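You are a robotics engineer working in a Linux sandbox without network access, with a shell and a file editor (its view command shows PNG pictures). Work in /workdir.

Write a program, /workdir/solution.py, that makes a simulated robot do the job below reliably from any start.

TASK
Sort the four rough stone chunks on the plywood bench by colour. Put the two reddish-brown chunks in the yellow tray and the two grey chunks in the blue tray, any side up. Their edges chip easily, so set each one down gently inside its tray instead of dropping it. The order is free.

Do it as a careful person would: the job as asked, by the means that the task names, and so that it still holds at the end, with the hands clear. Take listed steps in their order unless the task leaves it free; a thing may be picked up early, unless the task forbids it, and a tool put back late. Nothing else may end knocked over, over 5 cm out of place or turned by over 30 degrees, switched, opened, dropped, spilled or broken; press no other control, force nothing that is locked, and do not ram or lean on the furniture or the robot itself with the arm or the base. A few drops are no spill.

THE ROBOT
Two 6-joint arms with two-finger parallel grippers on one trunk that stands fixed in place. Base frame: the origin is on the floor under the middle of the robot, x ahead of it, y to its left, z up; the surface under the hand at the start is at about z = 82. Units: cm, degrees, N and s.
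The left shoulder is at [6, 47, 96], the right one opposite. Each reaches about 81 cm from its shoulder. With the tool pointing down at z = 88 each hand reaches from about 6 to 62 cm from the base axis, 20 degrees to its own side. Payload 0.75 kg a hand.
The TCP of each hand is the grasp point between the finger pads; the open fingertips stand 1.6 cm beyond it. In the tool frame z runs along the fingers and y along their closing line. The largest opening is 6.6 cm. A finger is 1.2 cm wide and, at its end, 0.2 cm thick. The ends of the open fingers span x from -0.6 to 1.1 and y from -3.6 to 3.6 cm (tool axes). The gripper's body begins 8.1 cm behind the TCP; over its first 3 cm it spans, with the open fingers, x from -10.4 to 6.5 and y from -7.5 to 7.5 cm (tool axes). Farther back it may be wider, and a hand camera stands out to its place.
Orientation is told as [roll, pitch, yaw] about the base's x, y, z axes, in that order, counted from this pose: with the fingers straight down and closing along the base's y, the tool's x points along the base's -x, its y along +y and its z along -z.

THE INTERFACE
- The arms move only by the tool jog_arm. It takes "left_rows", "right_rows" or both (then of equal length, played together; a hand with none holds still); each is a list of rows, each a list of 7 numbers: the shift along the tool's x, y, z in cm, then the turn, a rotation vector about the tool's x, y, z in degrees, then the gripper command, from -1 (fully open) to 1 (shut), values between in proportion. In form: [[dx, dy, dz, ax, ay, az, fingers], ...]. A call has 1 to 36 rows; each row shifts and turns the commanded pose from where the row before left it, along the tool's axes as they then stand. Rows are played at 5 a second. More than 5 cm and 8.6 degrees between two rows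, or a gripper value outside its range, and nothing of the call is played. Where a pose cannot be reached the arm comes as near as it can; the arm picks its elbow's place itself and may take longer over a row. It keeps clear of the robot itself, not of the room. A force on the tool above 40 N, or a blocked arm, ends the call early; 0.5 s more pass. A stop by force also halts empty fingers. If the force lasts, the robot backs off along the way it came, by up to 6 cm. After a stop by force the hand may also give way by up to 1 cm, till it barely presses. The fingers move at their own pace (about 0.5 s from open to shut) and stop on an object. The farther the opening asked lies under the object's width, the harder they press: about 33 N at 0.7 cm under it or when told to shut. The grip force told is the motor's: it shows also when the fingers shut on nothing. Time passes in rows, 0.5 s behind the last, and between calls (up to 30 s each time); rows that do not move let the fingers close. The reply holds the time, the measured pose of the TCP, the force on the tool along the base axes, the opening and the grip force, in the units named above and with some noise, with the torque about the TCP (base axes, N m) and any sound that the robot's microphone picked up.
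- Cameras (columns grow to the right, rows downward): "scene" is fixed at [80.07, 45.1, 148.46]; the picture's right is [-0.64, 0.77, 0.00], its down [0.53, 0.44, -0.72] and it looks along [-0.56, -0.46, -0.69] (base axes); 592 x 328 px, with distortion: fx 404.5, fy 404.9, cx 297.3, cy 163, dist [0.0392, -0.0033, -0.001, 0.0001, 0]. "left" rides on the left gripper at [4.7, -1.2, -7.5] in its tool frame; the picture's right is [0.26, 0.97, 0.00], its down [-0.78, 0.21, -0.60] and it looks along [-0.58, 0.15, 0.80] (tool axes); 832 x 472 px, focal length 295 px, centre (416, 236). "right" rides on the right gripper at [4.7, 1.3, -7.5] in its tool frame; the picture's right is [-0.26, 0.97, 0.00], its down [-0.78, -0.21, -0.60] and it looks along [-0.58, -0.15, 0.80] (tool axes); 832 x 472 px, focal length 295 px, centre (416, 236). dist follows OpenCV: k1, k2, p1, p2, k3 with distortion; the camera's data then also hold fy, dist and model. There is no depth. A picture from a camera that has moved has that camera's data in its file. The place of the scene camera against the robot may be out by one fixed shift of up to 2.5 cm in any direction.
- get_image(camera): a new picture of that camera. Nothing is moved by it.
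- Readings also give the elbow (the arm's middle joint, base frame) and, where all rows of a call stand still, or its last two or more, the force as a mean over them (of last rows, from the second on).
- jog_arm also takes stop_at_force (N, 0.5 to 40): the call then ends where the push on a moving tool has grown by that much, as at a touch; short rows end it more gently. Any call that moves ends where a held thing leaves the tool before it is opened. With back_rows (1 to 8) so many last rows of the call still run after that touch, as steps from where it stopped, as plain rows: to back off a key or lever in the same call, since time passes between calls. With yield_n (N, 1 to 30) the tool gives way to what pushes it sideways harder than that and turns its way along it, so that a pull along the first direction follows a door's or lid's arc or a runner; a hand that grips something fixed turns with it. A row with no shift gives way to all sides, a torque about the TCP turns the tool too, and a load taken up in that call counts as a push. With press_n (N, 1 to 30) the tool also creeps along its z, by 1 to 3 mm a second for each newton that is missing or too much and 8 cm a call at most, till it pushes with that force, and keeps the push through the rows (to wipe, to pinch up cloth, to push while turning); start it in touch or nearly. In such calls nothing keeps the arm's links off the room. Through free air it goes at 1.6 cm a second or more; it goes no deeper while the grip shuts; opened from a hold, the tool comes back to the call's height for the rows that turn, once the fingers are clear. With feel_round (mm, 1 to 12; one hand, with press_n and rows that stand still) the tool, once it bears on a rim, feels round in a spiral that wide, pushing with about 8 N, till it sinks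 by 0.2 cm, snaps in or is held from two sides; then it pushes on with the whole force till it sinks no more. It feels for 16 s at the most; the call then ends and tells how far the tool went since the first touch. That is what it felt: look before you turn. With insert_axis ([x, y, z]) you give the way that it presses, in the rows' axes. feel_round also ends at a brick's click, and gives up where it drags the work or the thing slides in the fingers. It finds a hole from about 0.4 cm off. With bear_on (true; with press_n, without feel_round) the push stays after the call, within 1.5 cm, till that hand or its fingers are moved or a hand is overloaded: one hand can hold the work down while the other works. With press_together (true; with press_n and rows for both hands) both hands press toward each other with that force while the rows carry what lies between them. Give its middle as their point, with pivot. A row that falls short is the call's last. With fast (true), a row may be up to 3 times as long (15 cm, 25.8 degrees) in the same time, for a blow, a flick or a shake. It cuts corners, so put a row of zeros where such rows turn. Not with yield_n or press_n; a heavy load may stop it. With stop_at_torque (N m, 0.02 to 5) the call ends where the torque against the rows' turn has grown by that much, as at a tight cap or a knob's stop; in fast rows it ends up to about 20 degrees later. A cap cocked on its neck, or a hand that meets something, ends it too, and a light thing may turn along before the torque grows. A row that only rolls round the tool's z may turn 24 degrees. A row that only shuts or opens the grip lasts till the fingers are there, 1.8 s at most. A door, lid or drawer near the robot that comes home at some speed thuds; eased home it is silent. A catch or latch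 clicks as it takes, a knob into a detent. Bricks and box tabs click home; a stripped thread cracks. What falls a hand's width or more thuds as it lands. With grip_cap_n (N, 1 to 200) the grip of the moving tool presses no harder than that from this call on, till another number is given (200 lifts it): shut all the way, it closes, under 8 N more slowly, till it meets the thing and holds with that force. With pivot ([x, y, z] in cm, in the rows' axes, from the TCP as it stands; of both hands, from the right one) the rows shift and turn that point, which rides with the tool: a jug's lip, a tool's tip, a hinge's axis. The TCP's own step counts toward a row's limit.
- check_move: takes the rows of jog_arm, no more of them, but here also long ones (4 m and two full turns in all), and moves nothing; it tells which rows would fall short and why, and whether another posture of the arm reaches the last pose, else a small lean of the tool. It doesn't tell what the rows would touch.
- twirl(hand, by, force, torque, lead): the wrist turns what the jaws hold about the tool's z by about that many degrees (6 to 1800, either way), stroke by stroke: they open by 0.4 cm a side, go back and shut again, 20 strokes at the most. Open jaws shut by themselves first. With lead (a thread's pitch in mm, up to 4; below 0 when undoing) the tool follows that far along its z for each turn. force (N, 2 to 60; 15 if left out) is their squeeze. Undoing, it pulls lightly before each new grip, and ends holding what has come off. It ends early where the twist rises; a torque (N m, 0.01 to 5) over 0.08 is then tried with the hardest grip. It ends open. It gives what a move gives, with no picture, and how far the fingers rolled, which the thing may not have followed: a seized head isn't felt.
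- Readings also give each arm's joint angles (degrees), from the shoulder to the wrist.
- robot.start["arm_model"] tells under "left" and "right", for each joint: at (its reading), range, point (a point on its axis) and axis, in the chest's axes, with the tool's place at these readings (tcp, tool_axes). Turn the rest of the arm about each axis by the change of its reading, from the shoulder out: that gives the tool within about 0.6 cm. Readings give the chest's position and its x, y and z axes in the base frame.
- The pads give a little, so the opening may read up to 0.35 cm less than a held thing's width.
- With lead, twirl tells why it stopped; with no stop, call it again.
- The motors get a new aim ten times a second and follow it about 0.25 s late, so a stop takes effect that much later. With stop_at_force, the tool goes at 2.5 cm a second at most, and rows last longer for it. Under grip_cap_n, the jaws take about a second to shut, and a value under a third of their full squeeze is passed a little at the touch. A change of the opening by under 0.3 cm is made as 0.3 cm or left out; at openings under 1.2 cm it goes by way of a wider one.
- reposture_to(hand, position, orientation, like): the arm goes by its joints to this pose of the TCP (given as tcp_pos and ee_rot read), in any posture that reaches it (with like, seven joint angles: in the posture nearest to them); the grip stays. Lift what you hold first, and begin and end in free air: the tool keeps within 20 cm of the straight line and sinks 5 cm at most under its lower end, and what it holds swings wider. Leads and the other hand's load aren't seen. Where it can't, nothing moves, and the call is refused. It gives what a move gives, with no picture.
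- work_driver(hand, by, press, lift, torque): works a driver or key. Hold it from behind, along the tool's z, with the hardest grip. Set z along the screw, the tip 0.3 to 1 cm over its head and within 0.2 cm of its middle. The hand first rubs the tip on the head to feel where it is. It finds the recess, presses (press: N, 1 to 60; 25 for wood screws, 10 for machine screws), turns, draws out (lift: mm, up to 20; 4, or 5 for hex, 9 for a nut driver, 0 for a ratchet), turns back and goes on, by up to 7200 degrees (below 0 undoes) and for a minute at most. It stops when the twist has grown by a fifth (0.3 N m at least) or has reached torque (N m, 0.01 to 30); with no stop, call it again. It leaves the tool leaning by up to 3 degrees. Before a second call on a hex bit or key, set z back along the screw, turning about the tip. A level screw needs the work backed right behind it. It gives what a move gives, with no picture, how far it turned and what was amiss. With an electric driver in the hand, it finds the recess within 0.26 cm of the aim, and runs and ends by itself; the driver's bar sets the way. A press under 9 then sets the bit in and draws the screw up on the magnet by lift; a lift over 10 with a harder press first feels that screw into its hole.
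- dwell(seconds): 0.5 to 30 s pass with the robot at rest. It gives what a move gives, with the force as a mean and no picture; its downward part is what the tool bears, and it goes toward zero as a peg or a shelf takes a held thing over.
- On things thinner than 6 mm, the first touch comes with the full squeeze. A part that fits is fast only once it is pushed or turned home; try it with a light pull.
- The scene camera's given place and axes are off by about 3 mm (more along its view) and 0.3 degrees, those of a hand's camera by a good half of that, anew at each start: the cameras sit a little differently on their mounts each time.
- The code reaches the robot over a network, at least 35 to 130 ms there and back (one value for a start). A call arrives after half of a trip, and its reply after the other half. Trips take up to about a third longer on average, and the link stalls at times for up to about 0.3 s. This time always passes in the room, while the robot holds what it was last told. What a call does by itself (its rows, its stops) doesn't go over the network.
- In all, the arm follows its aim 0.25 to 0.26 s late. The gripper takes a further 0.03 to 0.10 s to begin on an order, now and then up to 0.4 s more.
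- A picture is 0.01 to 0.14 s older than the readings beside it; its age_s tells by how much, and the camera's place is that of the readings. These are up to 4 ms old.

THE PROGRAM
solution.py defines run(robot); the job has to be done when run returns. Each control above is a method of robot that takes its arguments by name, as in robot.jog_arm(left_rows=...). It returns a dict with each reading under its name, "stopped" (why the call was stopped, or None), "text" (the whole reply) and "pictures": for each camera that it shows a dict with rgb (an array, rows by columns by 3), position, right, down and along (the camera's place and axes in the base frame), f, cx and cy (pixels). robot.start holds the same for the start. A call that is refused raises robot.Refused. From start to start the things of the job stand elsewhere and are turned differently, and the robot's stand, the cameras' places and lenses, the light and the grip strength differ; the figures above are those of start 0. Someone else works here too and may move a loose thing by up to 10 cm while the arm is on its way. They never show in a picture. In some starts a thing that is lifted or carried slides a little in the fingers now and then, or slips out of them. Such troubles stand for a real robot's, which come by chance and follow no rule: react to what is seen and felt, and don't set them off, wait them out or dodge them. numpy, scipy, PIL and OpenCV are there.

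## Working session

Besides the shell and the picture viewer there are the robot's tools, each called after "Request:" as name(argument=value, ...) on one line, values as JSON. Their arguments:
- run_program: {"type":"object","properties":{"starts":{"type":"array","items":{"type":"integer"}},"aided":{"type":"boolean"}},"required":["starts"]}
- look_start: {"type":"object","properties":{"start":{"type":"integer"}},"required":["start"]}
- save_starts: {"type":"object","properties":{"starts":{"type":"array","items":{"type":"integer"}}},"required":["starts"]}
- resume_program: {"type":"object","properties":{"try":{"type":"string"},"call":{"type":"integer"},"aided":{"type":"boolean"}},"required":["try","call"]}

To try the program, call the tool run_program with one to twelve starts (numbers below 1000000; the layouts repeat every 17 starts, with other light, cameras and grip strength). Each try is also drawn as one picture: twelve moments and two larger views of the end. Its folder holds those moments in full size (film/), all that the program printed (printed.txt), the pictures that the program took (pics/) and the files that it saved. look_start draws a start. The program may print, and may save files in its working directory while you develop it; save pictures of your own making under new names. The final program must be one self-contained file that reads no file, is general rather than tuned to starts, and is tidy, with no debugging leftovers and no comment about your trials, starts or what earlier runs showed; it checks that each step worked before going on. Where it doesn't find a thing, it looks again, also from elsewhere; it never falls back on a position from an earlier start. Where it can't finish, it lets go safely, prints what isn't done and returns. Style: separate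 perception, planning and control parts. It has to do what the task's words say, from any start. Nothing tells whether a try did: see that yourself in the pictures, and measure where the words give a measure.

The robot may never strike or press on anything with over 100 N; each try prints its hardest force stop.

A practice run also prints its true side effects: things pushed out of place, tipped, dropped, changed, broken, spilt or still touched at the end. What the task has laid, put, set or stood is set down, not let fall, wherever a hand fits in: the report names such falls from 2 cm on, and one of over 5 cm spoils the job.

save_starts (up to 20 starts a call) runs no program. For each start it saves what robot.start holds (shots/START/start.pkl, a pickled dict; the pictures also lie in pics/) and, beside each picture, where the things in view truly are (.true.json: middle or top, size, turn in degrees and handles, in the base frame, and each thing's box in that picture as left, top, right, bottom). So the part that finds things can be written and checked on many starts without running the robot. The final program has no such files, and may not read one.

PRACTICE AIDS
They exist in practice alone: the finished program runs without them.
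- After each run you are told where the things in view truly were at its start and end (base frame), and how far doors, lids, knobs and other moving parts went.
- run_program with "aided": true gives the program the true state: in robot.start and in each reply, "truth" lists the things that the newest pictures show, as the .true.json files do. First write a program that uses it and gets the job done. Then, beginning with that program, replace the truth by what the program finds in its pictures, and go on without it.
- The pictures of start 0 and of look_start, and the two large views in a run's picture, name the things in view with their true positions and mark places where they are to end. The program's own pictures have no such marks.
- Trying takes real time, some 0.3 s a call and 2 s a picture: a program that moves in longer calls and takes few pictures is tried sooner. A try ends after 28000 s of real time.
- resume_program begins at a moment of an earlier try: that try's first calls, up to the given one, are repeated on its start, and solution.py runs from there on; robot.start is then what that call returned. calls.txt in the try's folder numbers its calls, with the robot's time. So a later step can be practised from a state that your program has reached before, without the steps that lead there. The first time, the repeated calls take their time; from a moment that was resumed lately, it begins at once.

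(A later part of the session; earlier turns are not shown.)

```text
truly, parts that move: blue servo horn turns from -80 (shut) to 80 (open) degrees: -40 at the start, -40 to -40 on the way, -40 at the end; red servo horn turns from -80 (shut) to 80 (open) degrees: 50 at the start, 50 to 50 on the way, 50 at the end; servo tester dial turns from 0 (shut) to 120 (open) degrees: 0 at the start, 0 to 0 on the way, 0 at the end; board programmer flash key slides from 0 (shut) to 3 (open) mm: -0 at the start, -0 to -0 on the way, -0 at the end; soldering station switch turns from 0 (shut) to 24 (open) degrees: -0 at the start, -0 to -0 on the way, -0 at the end; cell tester contact arm turns from 0 (shut) to 110 (open) degrees: 110 at the start, 110 to 110 on the way, 110 at the end; cell tester test key slides from 0 (shut) to 3 (open) mm: -0 at the start, -0 to -0 on the way, -0 at the end; board programmer firmware dial turns from 0 (shut) to 120 (open) degrees: 0 at the start, 0 to 0 on the way, 0 at the end
the chunk is no longer where it was
no chunk lies where one was expected
the chunk slipped out of the fingers
a chunk lies too tight in its own tray to be taken up again, so it stays there
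Done: 2 of 2 red chunks are known to lie in the yellow tray.
Done: 2 of 2 grey chunks are known to lie in the blue tray.

start 30611: the program ran to its end; ended at 214 s after 192 calls; force stops 0; side effects: none; picture: runs/041_start30611/film.png
truly, at the start (base frame, cm): rock sample middle [33.8, 3.9, 83.5], turned 2.0 degrees; parts tray middle [37.9, 18.3, 84.0], turned 65.0 degrees; rock sample middle [37.8, -2.8, 83.5], turned -159.0 degrees; parts tray middle [44.6, -27.3, 84.0], turned 91.0 degrees; rock sample middle [46.6, 3.8, 83.5], turned -140.0 degrees; rock sample middle [45.6, -6.7, 83.5], turned -76.0 degrees; battery cell middle [54.9, -22.0, 85.2], turned -70.0 degrees; circuit board middle [55.1, -10.0, 82.8], turned -89.0 degrees; battery cell middle [54.9, -40.0, 85.2], turned -70.0 degrees; circuit board middle [55.1, 0.0, 82.8], turned -90.0 degrees; circuit board middle [55.1, 10.0, 82.8], turned -92.0 degrees; cell tester contact arm middle [72.4, -25.0, 93.5], turned to 110.0 degrees (shut 0.0, open 110.0); blue servo horn middle [54.6, 26.5, 86.3], turned to -40.0 degrees (shut -80.0, open 80.0); board programmer flash key middle [69.2, -12.5, 86.5], slid to -0.0 (shut 0.0, open 0.3); cell tester test key middle [70.2, -33.0, 86.7], slid to -0.0 (shut 0.0, open 0.3); servo middle [54.9, 28.0, 83.8], turned -86.0 degrees
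truly, at the end (base frame, cm): rock sample middle [36.3, 14.7, 83.9], turned -33.0 degrees; parts tray middle [38.0, 18.1, 84.0], turned 65.0 degrees; rock sample middle [44.3, -23.6, 83.9], turned -72.0 degrees; parts tray middle [44.7, -27.2, 84.0], turned 91.0 degrees; rock sample middle [38.9, 19.6, 83.9], turned 88.0 degrees; rock sample middle [44.6, -30.2, 83.9], turned -99.0 degrees; battery cell middle [54.9, -40.0, 85.2], turned -70.0 degrees; red servo horn middle [55.2, 34.6, 86.3], turned to 50.0 degrees (shut -80.0, open 80.0); servo middle [54.9, 36.0, 83.8], turned -96.0 degrees; blue servo horn middle [54.6, 26.5, 86.3], turned to -40.0 degrees (shut -80.0, open 80.0); servo middle [54.9, 28.0, 83.8], turned -86.0 degrees; battery cell middle [54.9, -22.0, 85.2], turned -70.0 degrees; soldering station switch middle [53.8, -69.0, 86.0], turned to -0.0 degrees (shut 0.0, open 24.0); iron lead middle [39.7, -77.1, 82.7]
truly, parts that move: cell tester contact arm turns from 0 (shut) to 110 (open) degrees: 110 at the start, 110 to 110 on the way, 110 at the end; blue servo horn turns from -80 (shut) to 80 (open) degrees: -40 at the start, -40 to -40 on the way, -40 at the end; board programmer flash key slides from 0 (shut) to 3 (open) mm: -0 at the start, -0 to -0 on the way, -0 at the end; cell tester test key slides from 0 (shut) to 3 (open) mm: -0 at the start, -0 to -0 on the way, -0 at the end; red servo horn turns from -80 (shut) to 80 (open) degrees: 50 at the start, 50 to 50 on the way, 50 at the end; encoder test rig handwheel turns from 0 (shut) to 360 (open) degrees: 0 at the start, 0 to 0 on the way, 0 at the end; servo tester dial turns from 0 (shut) to 120 (open) degrees: 0 at the start, 0 to 0 on the way, 0 at the end; board programmer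 safety lid turns from 0 (shut) to 100 (open) degrees: -0 at the start, -0 to -0 on the way, -0 at the end
Done: 2 of 2 red chunks are known to lie in the yellow tray.
Done: 2 of 2 grey chunks are known to lie in the blue tray.
```

```bash
cd /workdir && ls runs | tail -20 && cat runs/041_start30610/printed.txt && cat runs/041_start30610/calls.txt | cut -c1-200 | head -300
```

```text
039_start111
039_start113
039_start115
039_start118
040_start102
040_start106
040_start111
040_start118
041_start30600
041_start30601
041_start30602
041_start30603
041_start30604
041_start30605
041_start30606
041_start30607
041_start30608
041_start30609
041_start30610
041_start30611
the chunk is no longer where it was
no chunk lies where one was expected
the chunk slipped out of the fingers
a chunk lies too tight in its own tray to be taken up again, so it stays there
Done: 2 of 2 red chunks are known to lie in the yellow tray.
Done: 2 of 2 grey chunks are known to lie in the blue tray.
1 2.3 s jog_arm
2 5.2 s jog_arm
3 5.3 s get_image
4 8.4 s jog_arm
5 8.5 s get_image
6 11.6 s jog_arm
7 13.6 s jog_arm
8 13.6 s get_image
9 16.0 s jog_arm
10 19.4 s jog_arm
11 19.5 s get_image
12 21.7 s jog_arm
13 21.8 s get_image
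14 23.3 s jog_arm
15 23.4 s get_image
16 24.8 s jog_arm
17 28.4 s jog_arm
18 31.4 s jog_arm
19 31.5 s get_image
20 35.1 s jog_arm
21 35.2 s get_image
22 36.7 s jog_arm
23 36.8 s get_image
24 37.9 s jog_arm
25 38.6 s jog_arm
26 39.4 s jog_arm
27 40.2 s jog_arm
28 41.0 s jog_arm
29 41.8 s jog_arm
30 42.6 s jog_arm
31 43.4 s jog_arm
32 44.2 s jog_arm
33 45.0 s jog_arm
34 45.7 s jog_arm
35 45.8 s get_image
36 47.0 s jog_arm
37 48.5 s jog_arm
38 49.9 s jog_arm
39 54.9 s jog_arm
40 54.9 s get_image
41 56.6 s jog_arm
42 56.6 s get_image
43 59.0 s jog_arm
44 59.1 s get_image
45 61.4 s jog_arm
46 62.2 s jog_arm
47 63.0 s jog_arm
48 63.8 s jog_arm
49 64.6 s jog_arm
50 65.4 s jog_arm
51 66.1 s jog_arm
52 66.9 s jog_arm
53 67.7 s jog_arm
54 68.5 s jog_arm
55 69.3 s jog_arm
56 70.1 s jog_arm
57 70.9 s jog_arm
58 71.7 s jog_arm
59 72.5 s jog_arm
60 72.5 s get_image
61 74.2 s jog_arm
62 76.0 s jog_arm
63 77.6 s jog_arm
64 77.7 s get_image
65 81.0 s jog_arm
66 81.1 s get_image
67 82.8 s jog_arm
68 82.8 s get_image
69 84.4 s jog_arm
70 84.5 s get_image
71 85.6 s jog_arm
72 86.3 s jog_arm
73 87.1 s jog_arm
74 87.9 s jog_arm
75 88.7 s jog_arm
76 89.5 s jog_arm
77 90.4 s jog_arm
78 91.2 s jog_arm
79 92.0 s jog_arm
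80 92.9 s jog_arm
81 93.0 s get_image
82 94.4 s jog_arm
83 96.4 s jog_arm
84 99.4 s jog_arm
85 99.5 s get_image
86 101.0 s jog_arm
87 101.1 s get_image
88 103.4 s jog_arm
89 103.5 s get_image
90 106.3 s jog_arm
91 107.1 s jog_arm
92 108.0 s jog_arm
93 108.8 s jog_arm
94 109.5 s jog_arm
95 110.3 s jog_arm
96 111.1 s jog_arm
97 111.9 s jog_arm
98 112.7 s jog_arm
99 113.5 s jog_arm
100 114.3 s jog_arm
101 115.1 s jog_arm
102 115.9 s jog_arm
103 116.7 s jog_arm
104 117.5 s jog_arm
105 117.5 s get_image
106 119.1 s jog_arm
107 120.9 s jog_arm
108 122.3 s jog_arm
109 122.4 s get_image
110 126.0 s jog_arm
111 126.1 s get_image
112 128.4 s jog_arm
113 128.5 s get_image
114 131.1 s jog_arm
115 131.2 s get_image
116 134.4 s jog_arm
117 134.5 s get_image
118 136.0 s jog_arm
119 136.1 s get_image
120 137.1 s jog_arm
121 137.9 s jog_arm
122 138.8 s jog_arm
123 139.6 s jog_arm
124 140.4 s jog_arm
125 141.2 s jog_arm
126 142.0 s jog_arm
127 142.8 s jog_arm
128 143.6 s jog_arm
129 143.8 s get_image
130 145.5 s jog_arm
131 147.4 s jog_arm
132 148.9 s jog_arm
133 149.9 s jog_arm
134 150.9 s jog_arm
135 151.7 s jog_arm
136 152.5 s jog_arm
137 153.3 s jog_arm
138 154.1 s jog_arm
139 154.9 s jog_arm
140 155.7 s jog_arm
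141 156.4 s jog_arm
142 157.2 s jog_arm
143 158.0 s jog_arm
144 158.9 s jog_arm
145 159.7 s jog_arm
146 160.5 s jog_arm
147 161.3 s jog_arm
148 162.0 s jog_arm
149 163.2 s jog_arm
150 165.0 s jog_arm
151 169.2 s jog_arm
152 172.8 s jog_arm
153 172.9 s get_image
154 175.5 s jog_arm
155 175.6 s get_image
156 177.0 s jog_arm
157 177.1 s get_image
158 178.2 s jog_arm
159 178.9 s jog_arm
160 179.7 s jog_arm
161 180.5 s jog_arm
162 181.3 s jog_arm
163 182.1 s jog_arm
164 182.9 s jog_arm
165 183.7 s jog_arm
166 184.5 s jog_arm
167 184.6 s get_image
168 186.3 s jog_arm
169 188.1 s jog_arm
170 190.3 s jog_arm
171 190.4 s get_image
172 192.3 s jog_arm
173 192.4 s get_image
174 195.6 s jog_arm
175 195.7 s get_image
176 198.4 s jog_arm
177 199.2 s jog_arm
178 200.0 s jog_arm
179 200.8 s jog_arm
180 201.5 s jog_arm
181 202.3 s jog_arm
182 203.1 s jog_arm
183 204.0 s jog_arm
184 204.8 s jog_arm
185 205.6 s jog_arm
186 206.3 s jog_arm
187 207.1 s jog_arm
188 207.9 s jog_arm
189 208.7 s jog_arm
190 209.5 s jog_arm
191 209.6 s get_image
192 211.2 s jog_arm
193 213.0 s jog_arm
194 215.6 s jog_arm
195 215.6 s get_image
196 218.2 s jog_arm
197 218.3 s get_image
198 219.8 s jog_arm
199 219.8 s get_image
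200 223.1 s jog_arm
201 223.2 s get_image
202 224.7 s jog_arm
203 224.7 s get_image
204 225.8 s jog_arm
205 226.6 s jog_arm
206 227.4 s jog_arm
207 228.2 s jog_arm
208 229.0 s jog_arm
209 229.8 s jog_arm
210 230.6 s jog_arm
211 231.4 s jog_arm
212 232.2 s jog_arm
213 232.2 s get_image
214 233.8 s jog_arm
215 235.2 s jog_arm
216 236.8 s jog_arm
217 238.8 s jog_arm
218 238.9 s get_image
219 240.9 s jog_arm
220 241.9 s jog_arm
221 242.0 s get_image
222 243.9 s jog_arm
223 244.0 s get_image
224 247.3 s jog_arm
225 249.3 s jog_arm
226 249.4 s get_image
227 251.7 s jog_arm
```

```bash
cd /workdir && cat src/p4_ctrl.py
```

```text
# ========================================================================== control

TRAVEL_Z = 93.5              # hand and load pass over everything near the chunks
OVER_RIM_Z = 91.0
DOWN = np.array([0.0, 0.0, -1.0])
GRIP_FORCE = 30
MIN_BORNE_LAG = 0.6          # a hand that rests on something stays this far above its command
MAX_FREE_LAG = 1.9           # in free air it is never so far above it
TOUCH_FORCE = 8.0            # friction alone reads as less than this upward force
MAX_STEPS = 120
MAX_FAILURES = 4             # at one place on the bench
MAX_SLIDES = 3


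class Trouble(Exception):
    """A step did not work as planned."""


class Arm:
    """One arm with its gripper and camera."""

    def __init__(self, robot, side):
        self.robot, self.side, self.reading = robot, side, robot.start
        self.partner = None                      # the other arm
        self.reach = Reach(robot.start["arm_model"][side], np.array(robot.start["chest position"]))
        picture = robot.start["pictures"][side]
        self.tint = wood_tint(picture)
        self.aim = self.measured                 # the commanded pose
        self.opening = MAX_GAP                   # the commanded gap
        self.eye = (np.array(picture["position"]) - self.aim.position) @ self.aim.axes

    @property
    def measured(self):
        position = np.array(self.reading[f"{self.side}_tcp_pos"])
        rotation = turn("xyz", self.reading[f"{self.side}_ee_rot"])
        yaw = np.degrees(np.arctan2(rotation[1, 0] - rotation[0, 1], rotation[0, 0] + rotation[1, 1]))
        heading = self.reach.heading(position)
        tilt = Rotation.from_matrix(rotation @ turn("z", -yaw)).as_rotvec(degrees=True)[:2]
        return Pose(position, heading + (yaw - heading + 180) % 360 - 180, tilt)

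    @property
    def height(self):
        return self.reading[f"{self.side}_tcp_pos"][2]

    @property
    def upward_force(self):
        return self.reading[f"{self.side}_ft_force"][2]

    @property
    def gap(self):
        return self.reading[f"{self.side}_finger_gap"]

    @property
    def shut(self):
        return self.opening == 0

    @property
    def holding(self):
        return self.shut and self.gap > 1.8

    def look(self):
        picture = self.robot.get_image(camera=self.side)["pictures"][self.side]
        pose = self.measured
        return View(picture, self.tint, (pose.position, pose.axes, self.gap, self.holding))

    def look_at(self, target, yaw, height, slope):
        self.travel(viewpoint(self.reach, self.eye, Pose.of(target, yaw), height, slope))
        return self.look()

    def _jog(self, poses, **options):
        """Go through the poses, one row each."""
        rows = []
        for before, after in zip([self.aim] + poses, poses):
            twist = Rotation.from_matrix(before.axes.T @ after.axes).as_rotvec(degrees=True)
            row = np.r_[(after.position - before.position) @ before.axes, twist, 1 - 2 * self.opening / MAX_GAP]
            rows.append(row.tolist())
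        try:
            self.reading = self.robot.jog_arm(**{f"{self.side}_rows": rows}, **options)
        except self.robot.Refused as refusal:
            raise Trouble(f"a move of the {self.side} arm was refused: {refusal}") from refusal
        self.aim, self.partner.reading = poses[-1], self.reading
        if self.reading["stopped"]:              # a stop leaves both arms commanded where they are
            self.aim, self.partner.aim = self.measured, self.partner.measured

    def _follow(self, poses):
        """Jog with the grip unchanged; returns why the call was stopped, if it was."""
        held = self.holding
        self._jog(poses)
        if held and not self.holding:
            raise Trouble("the chunk slipped out of the fingers")
        return self.reading["stopped"]

    def move(self, pose, step=3.0):
        """Go straight to the pose, leaning the hand as far as it takes to reach it."""
        start, pose = self.aim, self.reach.fitted(pose)
        turning = abs(pose.yaw - start.yaw) + distance(pose.tilt, start.tilt)
        count = int(max(distance(pose.position, start.position) / step, turning / 8)) + 1
        path = [start.towards(pose, k / count) for k in range(1, count + 1)] + [pose]
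        for first in range(0, len(path), 36):
            stopped = self._follow(path[first:first + 36])
            if stopped:
                raise Trouble(f"the {self.side} arm was stopped: {stopped}")

    def rise(self, height=TRAVEL_Z):
        if self.aim.position[2] < height - 0.6:
            self.move(self.aim.raised_to(height), step=2.0)

    def travel(self, pose):
        self.rise()
        if not self.holding:
            self.opening = MAX_GAP
        self.move(pose)

    def park(self):
        position = self.reach.shoulder * [1, 0.9, 1] + [24, 0, 10]
        if distance(self.aim.position, position) > 1:
            self.travel(Pose.of(position, 0.0))

    def set_gap(self, opening):
        self.opening = float(np.clip(opening, 0, MAX_GAP))
        self._jog([self.aim] * 2, grip_cap_n=GRIP_FORCE)

    def feel_down(self, pose, way, lowest):
        """Step along the way toward the pose till something bears the hand, or down to lowest.

        Friction in the joints blurs the force readings, so a touch is told by the hand ceasing
        to follow, and sooner where the force agrees. Returns whether there was one.
        """
        def on_way(z):
            return pose.shifted(way * (z - pose.position[2]) / way[2])

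        pose = replace(pose, tilt=self.reach.fitted(on_way(self.aim.position[2])).tilt)
        pose = self.reach.fitted(pose)
        self.move(on_way(self.aim.position[2]), step=1.5)
        following, stalls = False, 0
        while self.height > lowest:
            before = self.height
            step = np.clip((before - pose.position[2] - 0.5) / 2, 0.25, 0.25 if stalls else 1.0)
            stopped = self._follow([on_way(self.aim.position[2] - step)])
            share, lag = (before - self.height) / step, self.height - self.aim.position[2]
            following = following or share > 0.6
            stalls = stalls + 1 if following and share < 0.35 else 0
            stalled = stalls >= (2 if self.upward_force > TOUCH_FORCE else 4)
            if stopped or lag > (MIN_BORNE_LAG if stalled else MAX_FREE_LAG):
                self._follow([self.aim.shifted(-0.6 * way)])
                return True
        return False

    def let_go(self):
        """Open just enough to leave the chunk where it lies, and draw the fingers off it."""
        self.set_gap(self.gap + RELEASE_OPENING)
        self.rise()


class World:
    """What is known of the trays and the chunks."""

    def __init__(self):
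        self.trays = {}                          # by the colour of the chunks that belong in them
        self.lost = set(TRAY_FOR)                # trays that have to be searched for
        self.located = set()                     # trays that a hand has seen from near
        self.checked = set()                     # trays looked into since the last grasp
        self.homes = {}                          # the trays as they stood before a chunk slipped
        self.settled = {colour: [] for colour in TRAY_FOR}       # chunks that are to stay in their tray
        self.loose = []                          # all other chunks
        self.on_bench = []                       # points known to lie over the bench
        self.mirages = []                        # places where a close look found no chunk
        self.failures = []                       # place and heading of each grasp that failed

    def missing(self, colour):
        return CHUNKS_PER_TRAY - len(self.settled[colour])

    def done(self):
        return all(colour in self.checked and self.missing(colour) <= 0 for colour in TRAY_FOR)

    def knocked_aside(self):
        return [colour for colour, home in self.homes.items()
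                if colour not in self.lost and not self.trays[colour].is_near(home, 3.0, 18)]

    def chunks(self):
        return self.loose + [chunk for chunks in self.settled.values() for chunk in chunks]

    def obstacles(self, chunk):
        """The trays, and the chunks other than this one."""
        others = [other for other in self.chunks() if distance(other.centre, chunk.centre) > 3]
        return list(self.trays.values()), others

    def failed_yaws(self, chunk):
        return [yaw for place, yaw in self.failures if distance(chunk.centre, place) < 4]

    def is_settled(self, chunk):
        return any(distance(chunk.centre, other.centre) < 3.2 for other in self.settled[chunk.colour])

    def in_a_tray(self, chunk):
        return any(tray.holds(chunk) for tray in self.trays.values())

    def forget(self, chunk, radius=4.5):
        self.loose = [other for other in self.loose
                      if other.colour != chunk.colour or distance(other.centre, chunk.centre) > radius]

    def remember(self, chunks):
        for chunk in chunks:
            self.forget(chunk)
        self.loose += [chunk for chunk in chunks if not self.is_settled(chunk)]

    def remember_tray(self, colour, tray):
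        if colour in self.trays:
            self.settled[colour] = [self.trays[colour].carries(chunk, tray) for chunk in self.settled[colour]]
        self.trays[colour] = tray
        self.lost.discard(colour)

    def doubt_tray(self, colour):
        self.located.discard(colour)
        self.checked.discard(colour)


class Sorter:
    """Looks for trays and chunks and moves the chunks one by one."""

    def __init__(self, robot):
        self.robot, self.world = robot, World()
        self.arms = left, right = Arm(robot, "left"), Arm(robot, "right")
        left.partner, right.partner = right, left
        self.scene_tint = wood_tint(robot.start["pictures"]["scene"])

    def arm_at(self, point):
        return min(self.arms, key=lambda arm: distance(arm.reach.shoulder[:2], point))

    def use(self, arm):
        """Get every other arm out of the way."""
        for other in self.arms:
            if other is not arm:
                other.park()
        return arm

    # ---- looking

    def scene_view(self):
        return View(self.robot.get_image(camera="scene")["pictures"]["scene"], self.scene_tint)

    def survey(self):
        """Take rough places of trays and chunks from the scene camera."""
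        world = self.world
        self.use(None)
        view = self.scene_view()
        chunks = [chunk for chunk in view.chunks() if all(distance(chunk.centre, p) > 3 for p in world.mirages)]
        for colour in TRAY_FOR:
            fit = fit_tray([view], TRAY_FOR[colour])
            if fit:
                chunks = [chunk for chunk in chunks if fit.tray.depth_inside(chunk.centre) < 0]
                if colour in world.lost or distance(fit.tray.centre, world.trays[colour].centre) > 5:
                    world.remember_tray(colour, fit.tray)
                    world.doubt_tray(colour)
        for colour in TRAY_FOR:
            world.remember([chunk for chunk in chunks if chunk.colour == colour][:world.missing(colour)])

    def scan(self, point):
        """Look over one part of the bench with a hand."""
        world = self.world
        view = self.use(self.arm_at(point)).look_at(at_height(point, CHUNK_Z), 0.0, height=104, slope=0.35)
        for colour in list(world.lost):
            fit = fit_tray([view], TRAY_FOR[colour])
            if fit:
                world.remember_tray(colour, fit.tray)
        world.remember([chunk for chunk in view.chunks() if not chunk.in_tray and distance(chunk.centre, point) < 22])

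    def look_into(self, colour, swing):
        """Locate a tray with an empty hand, turned by swing from its length; returns the chunks in and round it."""
        world = self.world
        for _ in range(3):
            tray = world.trays[colour]
            arm = self.use(self.arm_at(tray.centre))
            heading = arm.reach.heading(tray.centre)
            tray = replace(tray, yaw=nearest_half_turn(tray.yaw, heading))
            yaw = nearest_half_turn(tray.yaw + swing, heading)
            view = arm.look_at(at_height(tray.centre, RIM_Z), yaw, height=100, slope=0.42)
            fit = fit_tray([view], tray.colour, tray)
            if fit is None:
                world.lost.add(colour)
                world.doubt_tray(colour)
                raise Trouble(f"the {tray.colour} tray is not where it was")
            world.remember_tray(colour, fit.tray)
            if fit.tray.is_near(tray, 4.0, 20):
                break
        return [chunk for chunk in view.chunks(fit.camera) if fit.tray.depth_inside(chunk.centre) > -6]

    def inspect_tray(self, colour):
        """See where a tray stands and what lies in it; if that is less than expected, also from its side."""
        world = self.world

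        def count(chunks):
            return sum(map(world.trays[colour].holds, chunks))

        expected, chunks = count(world.chunks()), self.look_into(colour, 0)
        if count(chunks) < expected:
            chunks = max(chunks, self.look_into(colour, 90), key=count)
        tray = world.trays[colour]
        world.settled[colour] = [chunk for chunk in chunks
                                 if chunk.colour == colour and tray.holds(chunk) and world.is_settled(chunk)]
        world.loose = [chunk for chunk in world.loose if not tray.holds(chunk)]
        world.remember(chunks)
        world.on_bench += list((tray.corners() + 3 * tray.centre) / 4)
        world.located.add(colour)
        world.checked.add(colour)

    def match(self, view, expected, radius, camera=None, sure=False):
        """The loose chunk of the expected one's colour that the view shows nearest to it."""
        world = self.world
        chunks = [chunk for chunk in view.chunks(camera, expected if sure else None)
                  if distance(chunk.centre, expected.centre) < 14]
        near = [chunk for chunk in chunks if chunk.colour == expected.colour and not world.is_settled(chunk)
                and distance(chunk.centre, expected.centre) < radius]
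        found = min(near, key=lambda chunk: distance(chunk.centre, expected.centre), default=None)
        world.remember([chunk for chunk in chunks if chunk is found or chunk.whole and not chunk.in_tray])
        return found

    def find_chunk(self, arm, chunk):
        """Look at a chunk from above and behind, so that what stands round it shows too."""
        world = self.world
        for _ in range(3):
            expected = chunk
            heading = arm.reach.heading(chunk.centre)
            view = arm.look_at(at_height(chunk.centre, CHUNK_Z), heading, height=98, slope=0.42)
            world.forget(expected, 0.1)
            chunk = self.match(view, expected, 12)
            if chunk and chunk.in_tray:
                colour = min(world.trays, key=lambda colour: distance(world.trays[colour].centre, chunk.centre))
                fit = fit_tray([view], TRAY_FOR[colour], world.trays[colour])
                if fit:
                    world.remember_tray(colour, fit.tray)
                    world.forget(chunk, 0.1)
                    chunk = self.match(view, expected, 12, fit.camera)
            if chunk is None:
                world.mirages.append(expected.centre)
                world.checked.clear()
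                raise Trouble("no chunk lies where one was expected")
            if chunk.whole and distance(chunk.centre, expected.centre) < 4.5:
                break
        world.on_bench.append(chunk.centre)
        return view, chunk

    def find_tray(self, arm, colour, grasp):
        """With a chunk in the hand only the tray's near end shows: see it from two heights."""
        for _ in range(6):
            views = []
            for height, slope in ((96.5, 0.14), (OVER_RIM_Z, 0.1)):
                tray = self.world.trays[colour]
                end = at_height(tray.centre - TRAY_SIZE[0] / 2 * direction(tray.yaw), RIM_Z)
                pose = viewpoint(arm.reach, arm.eye, Pose.of(end, tray.yaw, grasp.pitch, grasp.roll), height, slope)
                (arm.move if views else arm.travel)(pose)
                views.append(arm.look())
                fit = fit_tray(views, tray.colour, tray)
                if fit is None or fit.doubt > 2.5:
                    self.relocate_tray(arm, colour, fit)
                    break
                self.world.remember_tray(colour, fit.tray)
                if distance(fit.tray.centre, tray.centre) > 3:
                    break
            else:
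                return views, fit
        raise Trouble(f"the {TRAY_FOR[colour]} tray was not found")

    def relocate_tray(self, arm, colour, fit):
        """The tray's end did not show: look again from higher up and with the scene camera."""
        tray = self.world.trays[colour]
        if fit is None:
            arm.rise(104)
            fit = fit_tray([arm.look()], tray.colour, tray) or fit_tray([self.scene_view()], tray.colour, tray)
        if fit:
            back = 4 * (fit.doubt > 2.5) * direction(fit.tray.yaw)
            self.world.remember_tray(colour, replace(fit.tray, centre=fit.tray.centre - back))

    def find_stopover(self, arm, owner, chunk, grasp):
        """Choose a free place on the bench, look at it, and choose again by what is seen."""
        plan = partial(plan_stopover, arm.reach, owner.reach, chunk, grasp, *self.world.obstacles(chunk),
                       convex_hull(np.array(self.world.on_bench)))
        place = plan()
        if place is None:
            raise Trouble("no place on the bench lies within reach of both hands")
        return plan(arm.look_at(at_height(place[0], CHUNK_Z), arm.reach.heading(place[0]), height=102, slope=0.35))

    # ---- taking

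    def line_up(self, arm, chunk, grasp, floor):
        """Close in on the chunk along the fingers' line; returns it, the grasping pose and the way."""
        sightings = []
        for above in (14.5, 7.2):
            attitude = Pose.of(at_height(chunk.centre, floor + CHUNK_HEIGHT / 2), grasp.yaw, grasp.pitch, grasp.roll)
            arm.move(viewpoint(arm.reach, PAD, attitude, floor + above, slope=0.0))
            view = arm.look()
            chunk = self.match(view, chunk, 3.0, sure=True)
            if chunk is None:
                raise Trouble("the chunk is no longer where it was")
            sightings.append((view, chunk))
        found = triangulate(sightings)
        if found is None:
            raise Trouble("the chunk has moved between two looks")
        skew, centre = found
        pose = grasp.pose(centre, floor=floor)
        return replace(chunk, centre=centre), replace(pose, tilt=pose.tilt - skew), pose.axes[:, 2]

    def check_walls(self, arm, view, chunk):
        """Make sure that closing the fingers will not catch a tray's wall along with the chunk."""
        tips = arm.measured.fingertips(arm.gap)
        for tray in self.world.trays.values():
            if tray.depth_inside(chunk.centre) < -6:
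                continue
            fit = fit_tray([view], tray.colour, tray)
            if fit is None and tray.holds(chunk):
                raise Trouble("the walls round the chunk do not show")
            if fit and clearance(tips, chunk.centre, [fit.tray], []).min() < WALL_MARGIN:
                raise Trouble("a tray's wall may stand between the fingers")

    def pick(self, arm, chunk, grasp):
        """Grasp the chunk; returns the TCP's height over the floor that it lies on."""
        floor = BENCH_Z + TRAY_WALL * self.world.in_a_tray(chunk)
        chunk, pose, way = self.line_up(arm, chunk, grasp, floor)
        self.world.checked.clear()
        arm.opening = grasp.opening
        arm.feel_down(pose, way, lowest=pose.position[2] + 0.45)
        if arm.height > pose.position[2] + 1.1:
            raise Trouble("a finger came down on something")
        view = arm.look()
        if not view.stone_between_fingers(chunk.colour):
            raise Trouble("the chunk is not between the fingers")
        self.check_walls(arm, view, chunk)
        arm.set_gap(0)
        if not arm.holding or arm.gap < grasp.width - 1.5:
            arm.set_gap(grasp.opening)
            raise Trouble("the fingers did not close on the chunk")
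        self.world.forget(chunk, 3.0)
        return arm.height - floor

    def lift(self, arm, chunk):
        """Lift the chunk; near the bench's front edge, bring it in over the bench on the way up."""
        inward = min(np.mean(self.world.on_bench, axis=0)[0] - chunk.centre[0], 5.0)
        if inward > 1 and not self.world.in_a_tray(chunk):
            arm.rise(RIM_Z + CHUNK_HEIGHT)
            arm.move(arm.aim.raised_to(TRAVEL_Z).shifted([inward, 0, 0]), step=2.0)
        arm.rise()

    # ---- setting down

    def lower(self, arm, pose):
        """Lower the held chunk until it rests, at about this pose."""
        if not arm.feel_down(pose, DOWN, lowest=pose.position[2] - 1.8):
            raise Trouble("nothing was felt where the chunk should come to rest")
        if arm.height > pose.position[2] + 1.6:
            raise Trouble("the chunk came down on something")

    def put_in_tray(self, arm, chunk, grasp, grip_height):
        world, colour = self.world, chunk.colour
        views, fit = self.find_tray(arm, colour, grasp)
        for _ in range(3):
            inside = [other for other in world.chunks() if fit.tray.depth_inside(other.centre) > 0]
            place = plan_set_down(arm.reach, fit.tray, grasp, arm.gap, inside, last=world.missing(colour) == 1)
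            if place is None:
                world.loose, world.settled[colour] = world.loose + world.settled[colour], []
                raise Trouble("what lies in the tray leaves no room")
            pose = grasp.pose(*place)
            pose = replace(pose, tilt=pose.tilt - fit.skew[:2])
            if distance(pose.position[:2], arm.measured.position[:2]) < 1.5:
                break
            arm.move(pose.raised_to(OVER_RIM_Z))
            views.append(arm.look())
            fit = fit_tray(views, fit.tray.colour, fit.tray)
            if fit is None:
                raise Trouble("the tray has moved")
            world.remember_tray(colour, fit.tray)
        self.lower(arm, pose.raised_to(BENCH_Z + TRAY_WALL + grip_height))
        fit = fit_tray([arm.look()], fit.tray.colour, fit.tray)
        if fit is None or fit.tray.depth_inside(place[0]) < 1.5:
            raise Trouble("the tray is not round the chunk")
        arm.let_go()
        world.settled[colour].append(replace(chunk, centre=place[0], shape=grasp.shape @ flat_turn(place[1]).T))

    def put_on_bench(self, arm, chunk, grasp, grip_height, spot, yaw):
        pose = grasp.pose(spot, yaw)
        arm.travel(pose.raised_to(TRAVEL_Z))
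        arm.move(pose.raised_to(OVER_RIM_Z))
        self.lower(arm, pose.raised_to(BENCH_Z + grip_height))
        arm.let_go()

    @staticmethod
    def unload(arm, steps):
        """Try the steps in turn till the hand is empty; if all fail, let go only where the chunk rests."""
        for step in steps:
            try:
                step()
            except Trouble as trouble:
                print(trouble)
            if not arm.holding:
                return
        with suppress(Trouble):
            arm.feel_down(arm.aim.raised_to(CHUNK_Z), DOWN, lowest=BENCH_Z)
        arm.let_go()

    def slide_back(self, colour):
        """Take a tray that a slipped chunk has knocked aside by its wall, and slide it to where it stood."""
        world = self.world
        tray, home = world.trays[colour], world.homes[colour]
        arm = self.use(self.arm_at(tray.centre))
        others = [other for other in world.trays.values() if other is not tray]
        start, end = plan_slide(arm.reach, tray, home, others, world.chunks())
        arm.travel(start.raised_to(TRAVEL_Z))
        arm.opening = WALL_OPENING
        world.doubt_tray(colour)
        if arm.feel_down(start, DOWN, lowest=RIM_Z):
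            raise Trouble("a finger came down on something")
        try:
            arm.set_gap(0)
            if not 0.1 < arm.gap < TRAY_WALL + 0.5:
                raise Trouble("the fingers did not close on the tray's wall")
            arm.move(end.raised_to(arm.aim.position[2]), step=0.6)
            world.remember_tray(colour, home)
        finally:
            arm.let_go()

    # ---- the job

    def owner(self, chunk):
        return self.arm_at(self.world.trays[chunk.colour].centre)

    def is_handy(self, chunk):
        """Whether the tray's arm can grasp the chunk upright enough to set it into the tray."""
        return self.owner(chunk).reach.pitch_needed(chunk.centre) <= MAX_TRAY_PITCH - 3

    def carrier(self, chunk):
        """The arm that is to take the chunk."""
        return self.owner(chunk) if self.is_handy(chunk) else self.arm_at(chunk.centre)

    def next_chunk(self):
        """The loose chunk that is easiest to bring to its tray."""
        world = self.world

        def effort(chunk):
            pitch = self.owner(chunk).reach.pitch_needed(chunk.centre)
            return len(world.failed_yaws(chunk)), not world.in_a_tray(chunk), pitch // 8, chunk.colour, pitch

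        wanted = [chunk for chunk in world.loose if chunk.colour not in world.lost and world.missing(chunk.colour) > 0]
        return min((chunk for chunk in wanted if effort(chunk)[0] < MAX_FAILURES), key=effort, default=None)

    def move_chunk(self, chunk):
        """Bring a chunk into its tray or, if it lies too far for that, nearer to the tray's arm."""
        world = self.world
        arm = self.use(self.carrier(chunk))
        view, chunk = self.find_chunk(arm, chunk)
        if self.carrier(chunk) is not arm:       # change arms once only: they may never agree on its place
            arm = self.use(self.carrier(chunk))
            view, chunk = self.find_chunk(arm, chunk)
        direct = arm is self.owner(chunk) and self.is_handy(chunk)
        grasp = plan_grasp(arm.reach, chunk, MAX_TRAY_PITCH if direct else MAX_PITCH, view,
                           world.failed_yaws(chunk), *world.obstacles(chunk))
        if world.trays[chunk.colour].holds(chunk) and not (grasp and grasp.clear):
            print("a chunk lies too tight in its own tray to be taken up again, so it stays there")
            world.forget(chunk, 3.0)
            world.settled[chunk.colour].append(chunk)
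            return
        world.failures.append((chunk.centre, grasp.yaw if grasp else 0.0))
        if grasp is None:
            raise Trouble("the chunk is out of reach")
        stopover = None if direct else self.find_stopover(arm, self.owner(chunk), chunk, grasp)
        load = arm, chunk, grasp, self.pick(arm, chunk, grasp)
        world.failures.pop()
        trays = {colour: world.trays[colour] for colour in world.located}

        deliver = partial(self.put_in_tray, *load) if direct else partial(self.put_on_bench, *load, *stopover)
        spots = np.linspace(chunk.centre, np.mean(world.on_bench, axis=0), 4)
        put_back = [partial(self.put_on_bench, *load, spot, grasp.yaw) for spot in spots]
        self.unload(arm, [partial(self.lift, arm, chunk), deliver, deliver] + put_back)
        world.remember([replace(chunk, centre=arm.measured.position[:2])])
        if arm.shut:                             # the chunk was not let go but slipped
            world.homes = {**trays, **world.homes}
        if direct:
            world.located.discard(chunk.colour)

    def sort(self):
        """Check trays, move chunks and search for what is missing, till nothing is left to do."""
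        world = self.world
        lookouts = grid((42, 54, 33), (8, -8, 24, -24, 42, -42))
        searches = [self.survey] + [partial(self.scan, point) for point in lookouts]
        untried, slides = 2 * searches, 0
        for _ in range(MAX_STEPS):
            chunk = self.next_chunk()
            due = sorted(set(TRAY_FOR) - world.lost - (world.located if chunk else world.checked))
            try:
                if due:
                    self.inspect_tray(min(due, key=lambda colour: colour in world.located))
                elif chunk:
                    self.move_chunk(chunk)
                    untried = 2 * searches
                elif untried and not world.done():
                    untried.pop(0)()
                elif world.knocked_aside() and slides < MAX_SLIDES:
                    slides += 1
                    self.slide_back(world.knocked_aside()[0])
                else:
                    return
            except Trouble as trouble:
                print(trouble)


def run(robot):
    sorter = Sorter(robot)
    sorter.sort()
    try:
        sorter.use(None)
    except Trouble as trouble:
        print(trouble)
    for colour, tray in TRAY_FOR.items():
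        count = len(sorter.world.settled[colour])
        outcome = "Done" if count >= CHUNKS_PER_TRAY and colour in sorter.world.checked else "Not done"
        print(f"{outcome}: {count} of {CHUNKS_PER_TRAY} {colour} chunks are known to lie in the {tray} tray.")
    for colour in sorter.world.knocked_aside():
        print(f"Not done: the {TRAY_FOR[colour]} tray is not back where it stood.")
```

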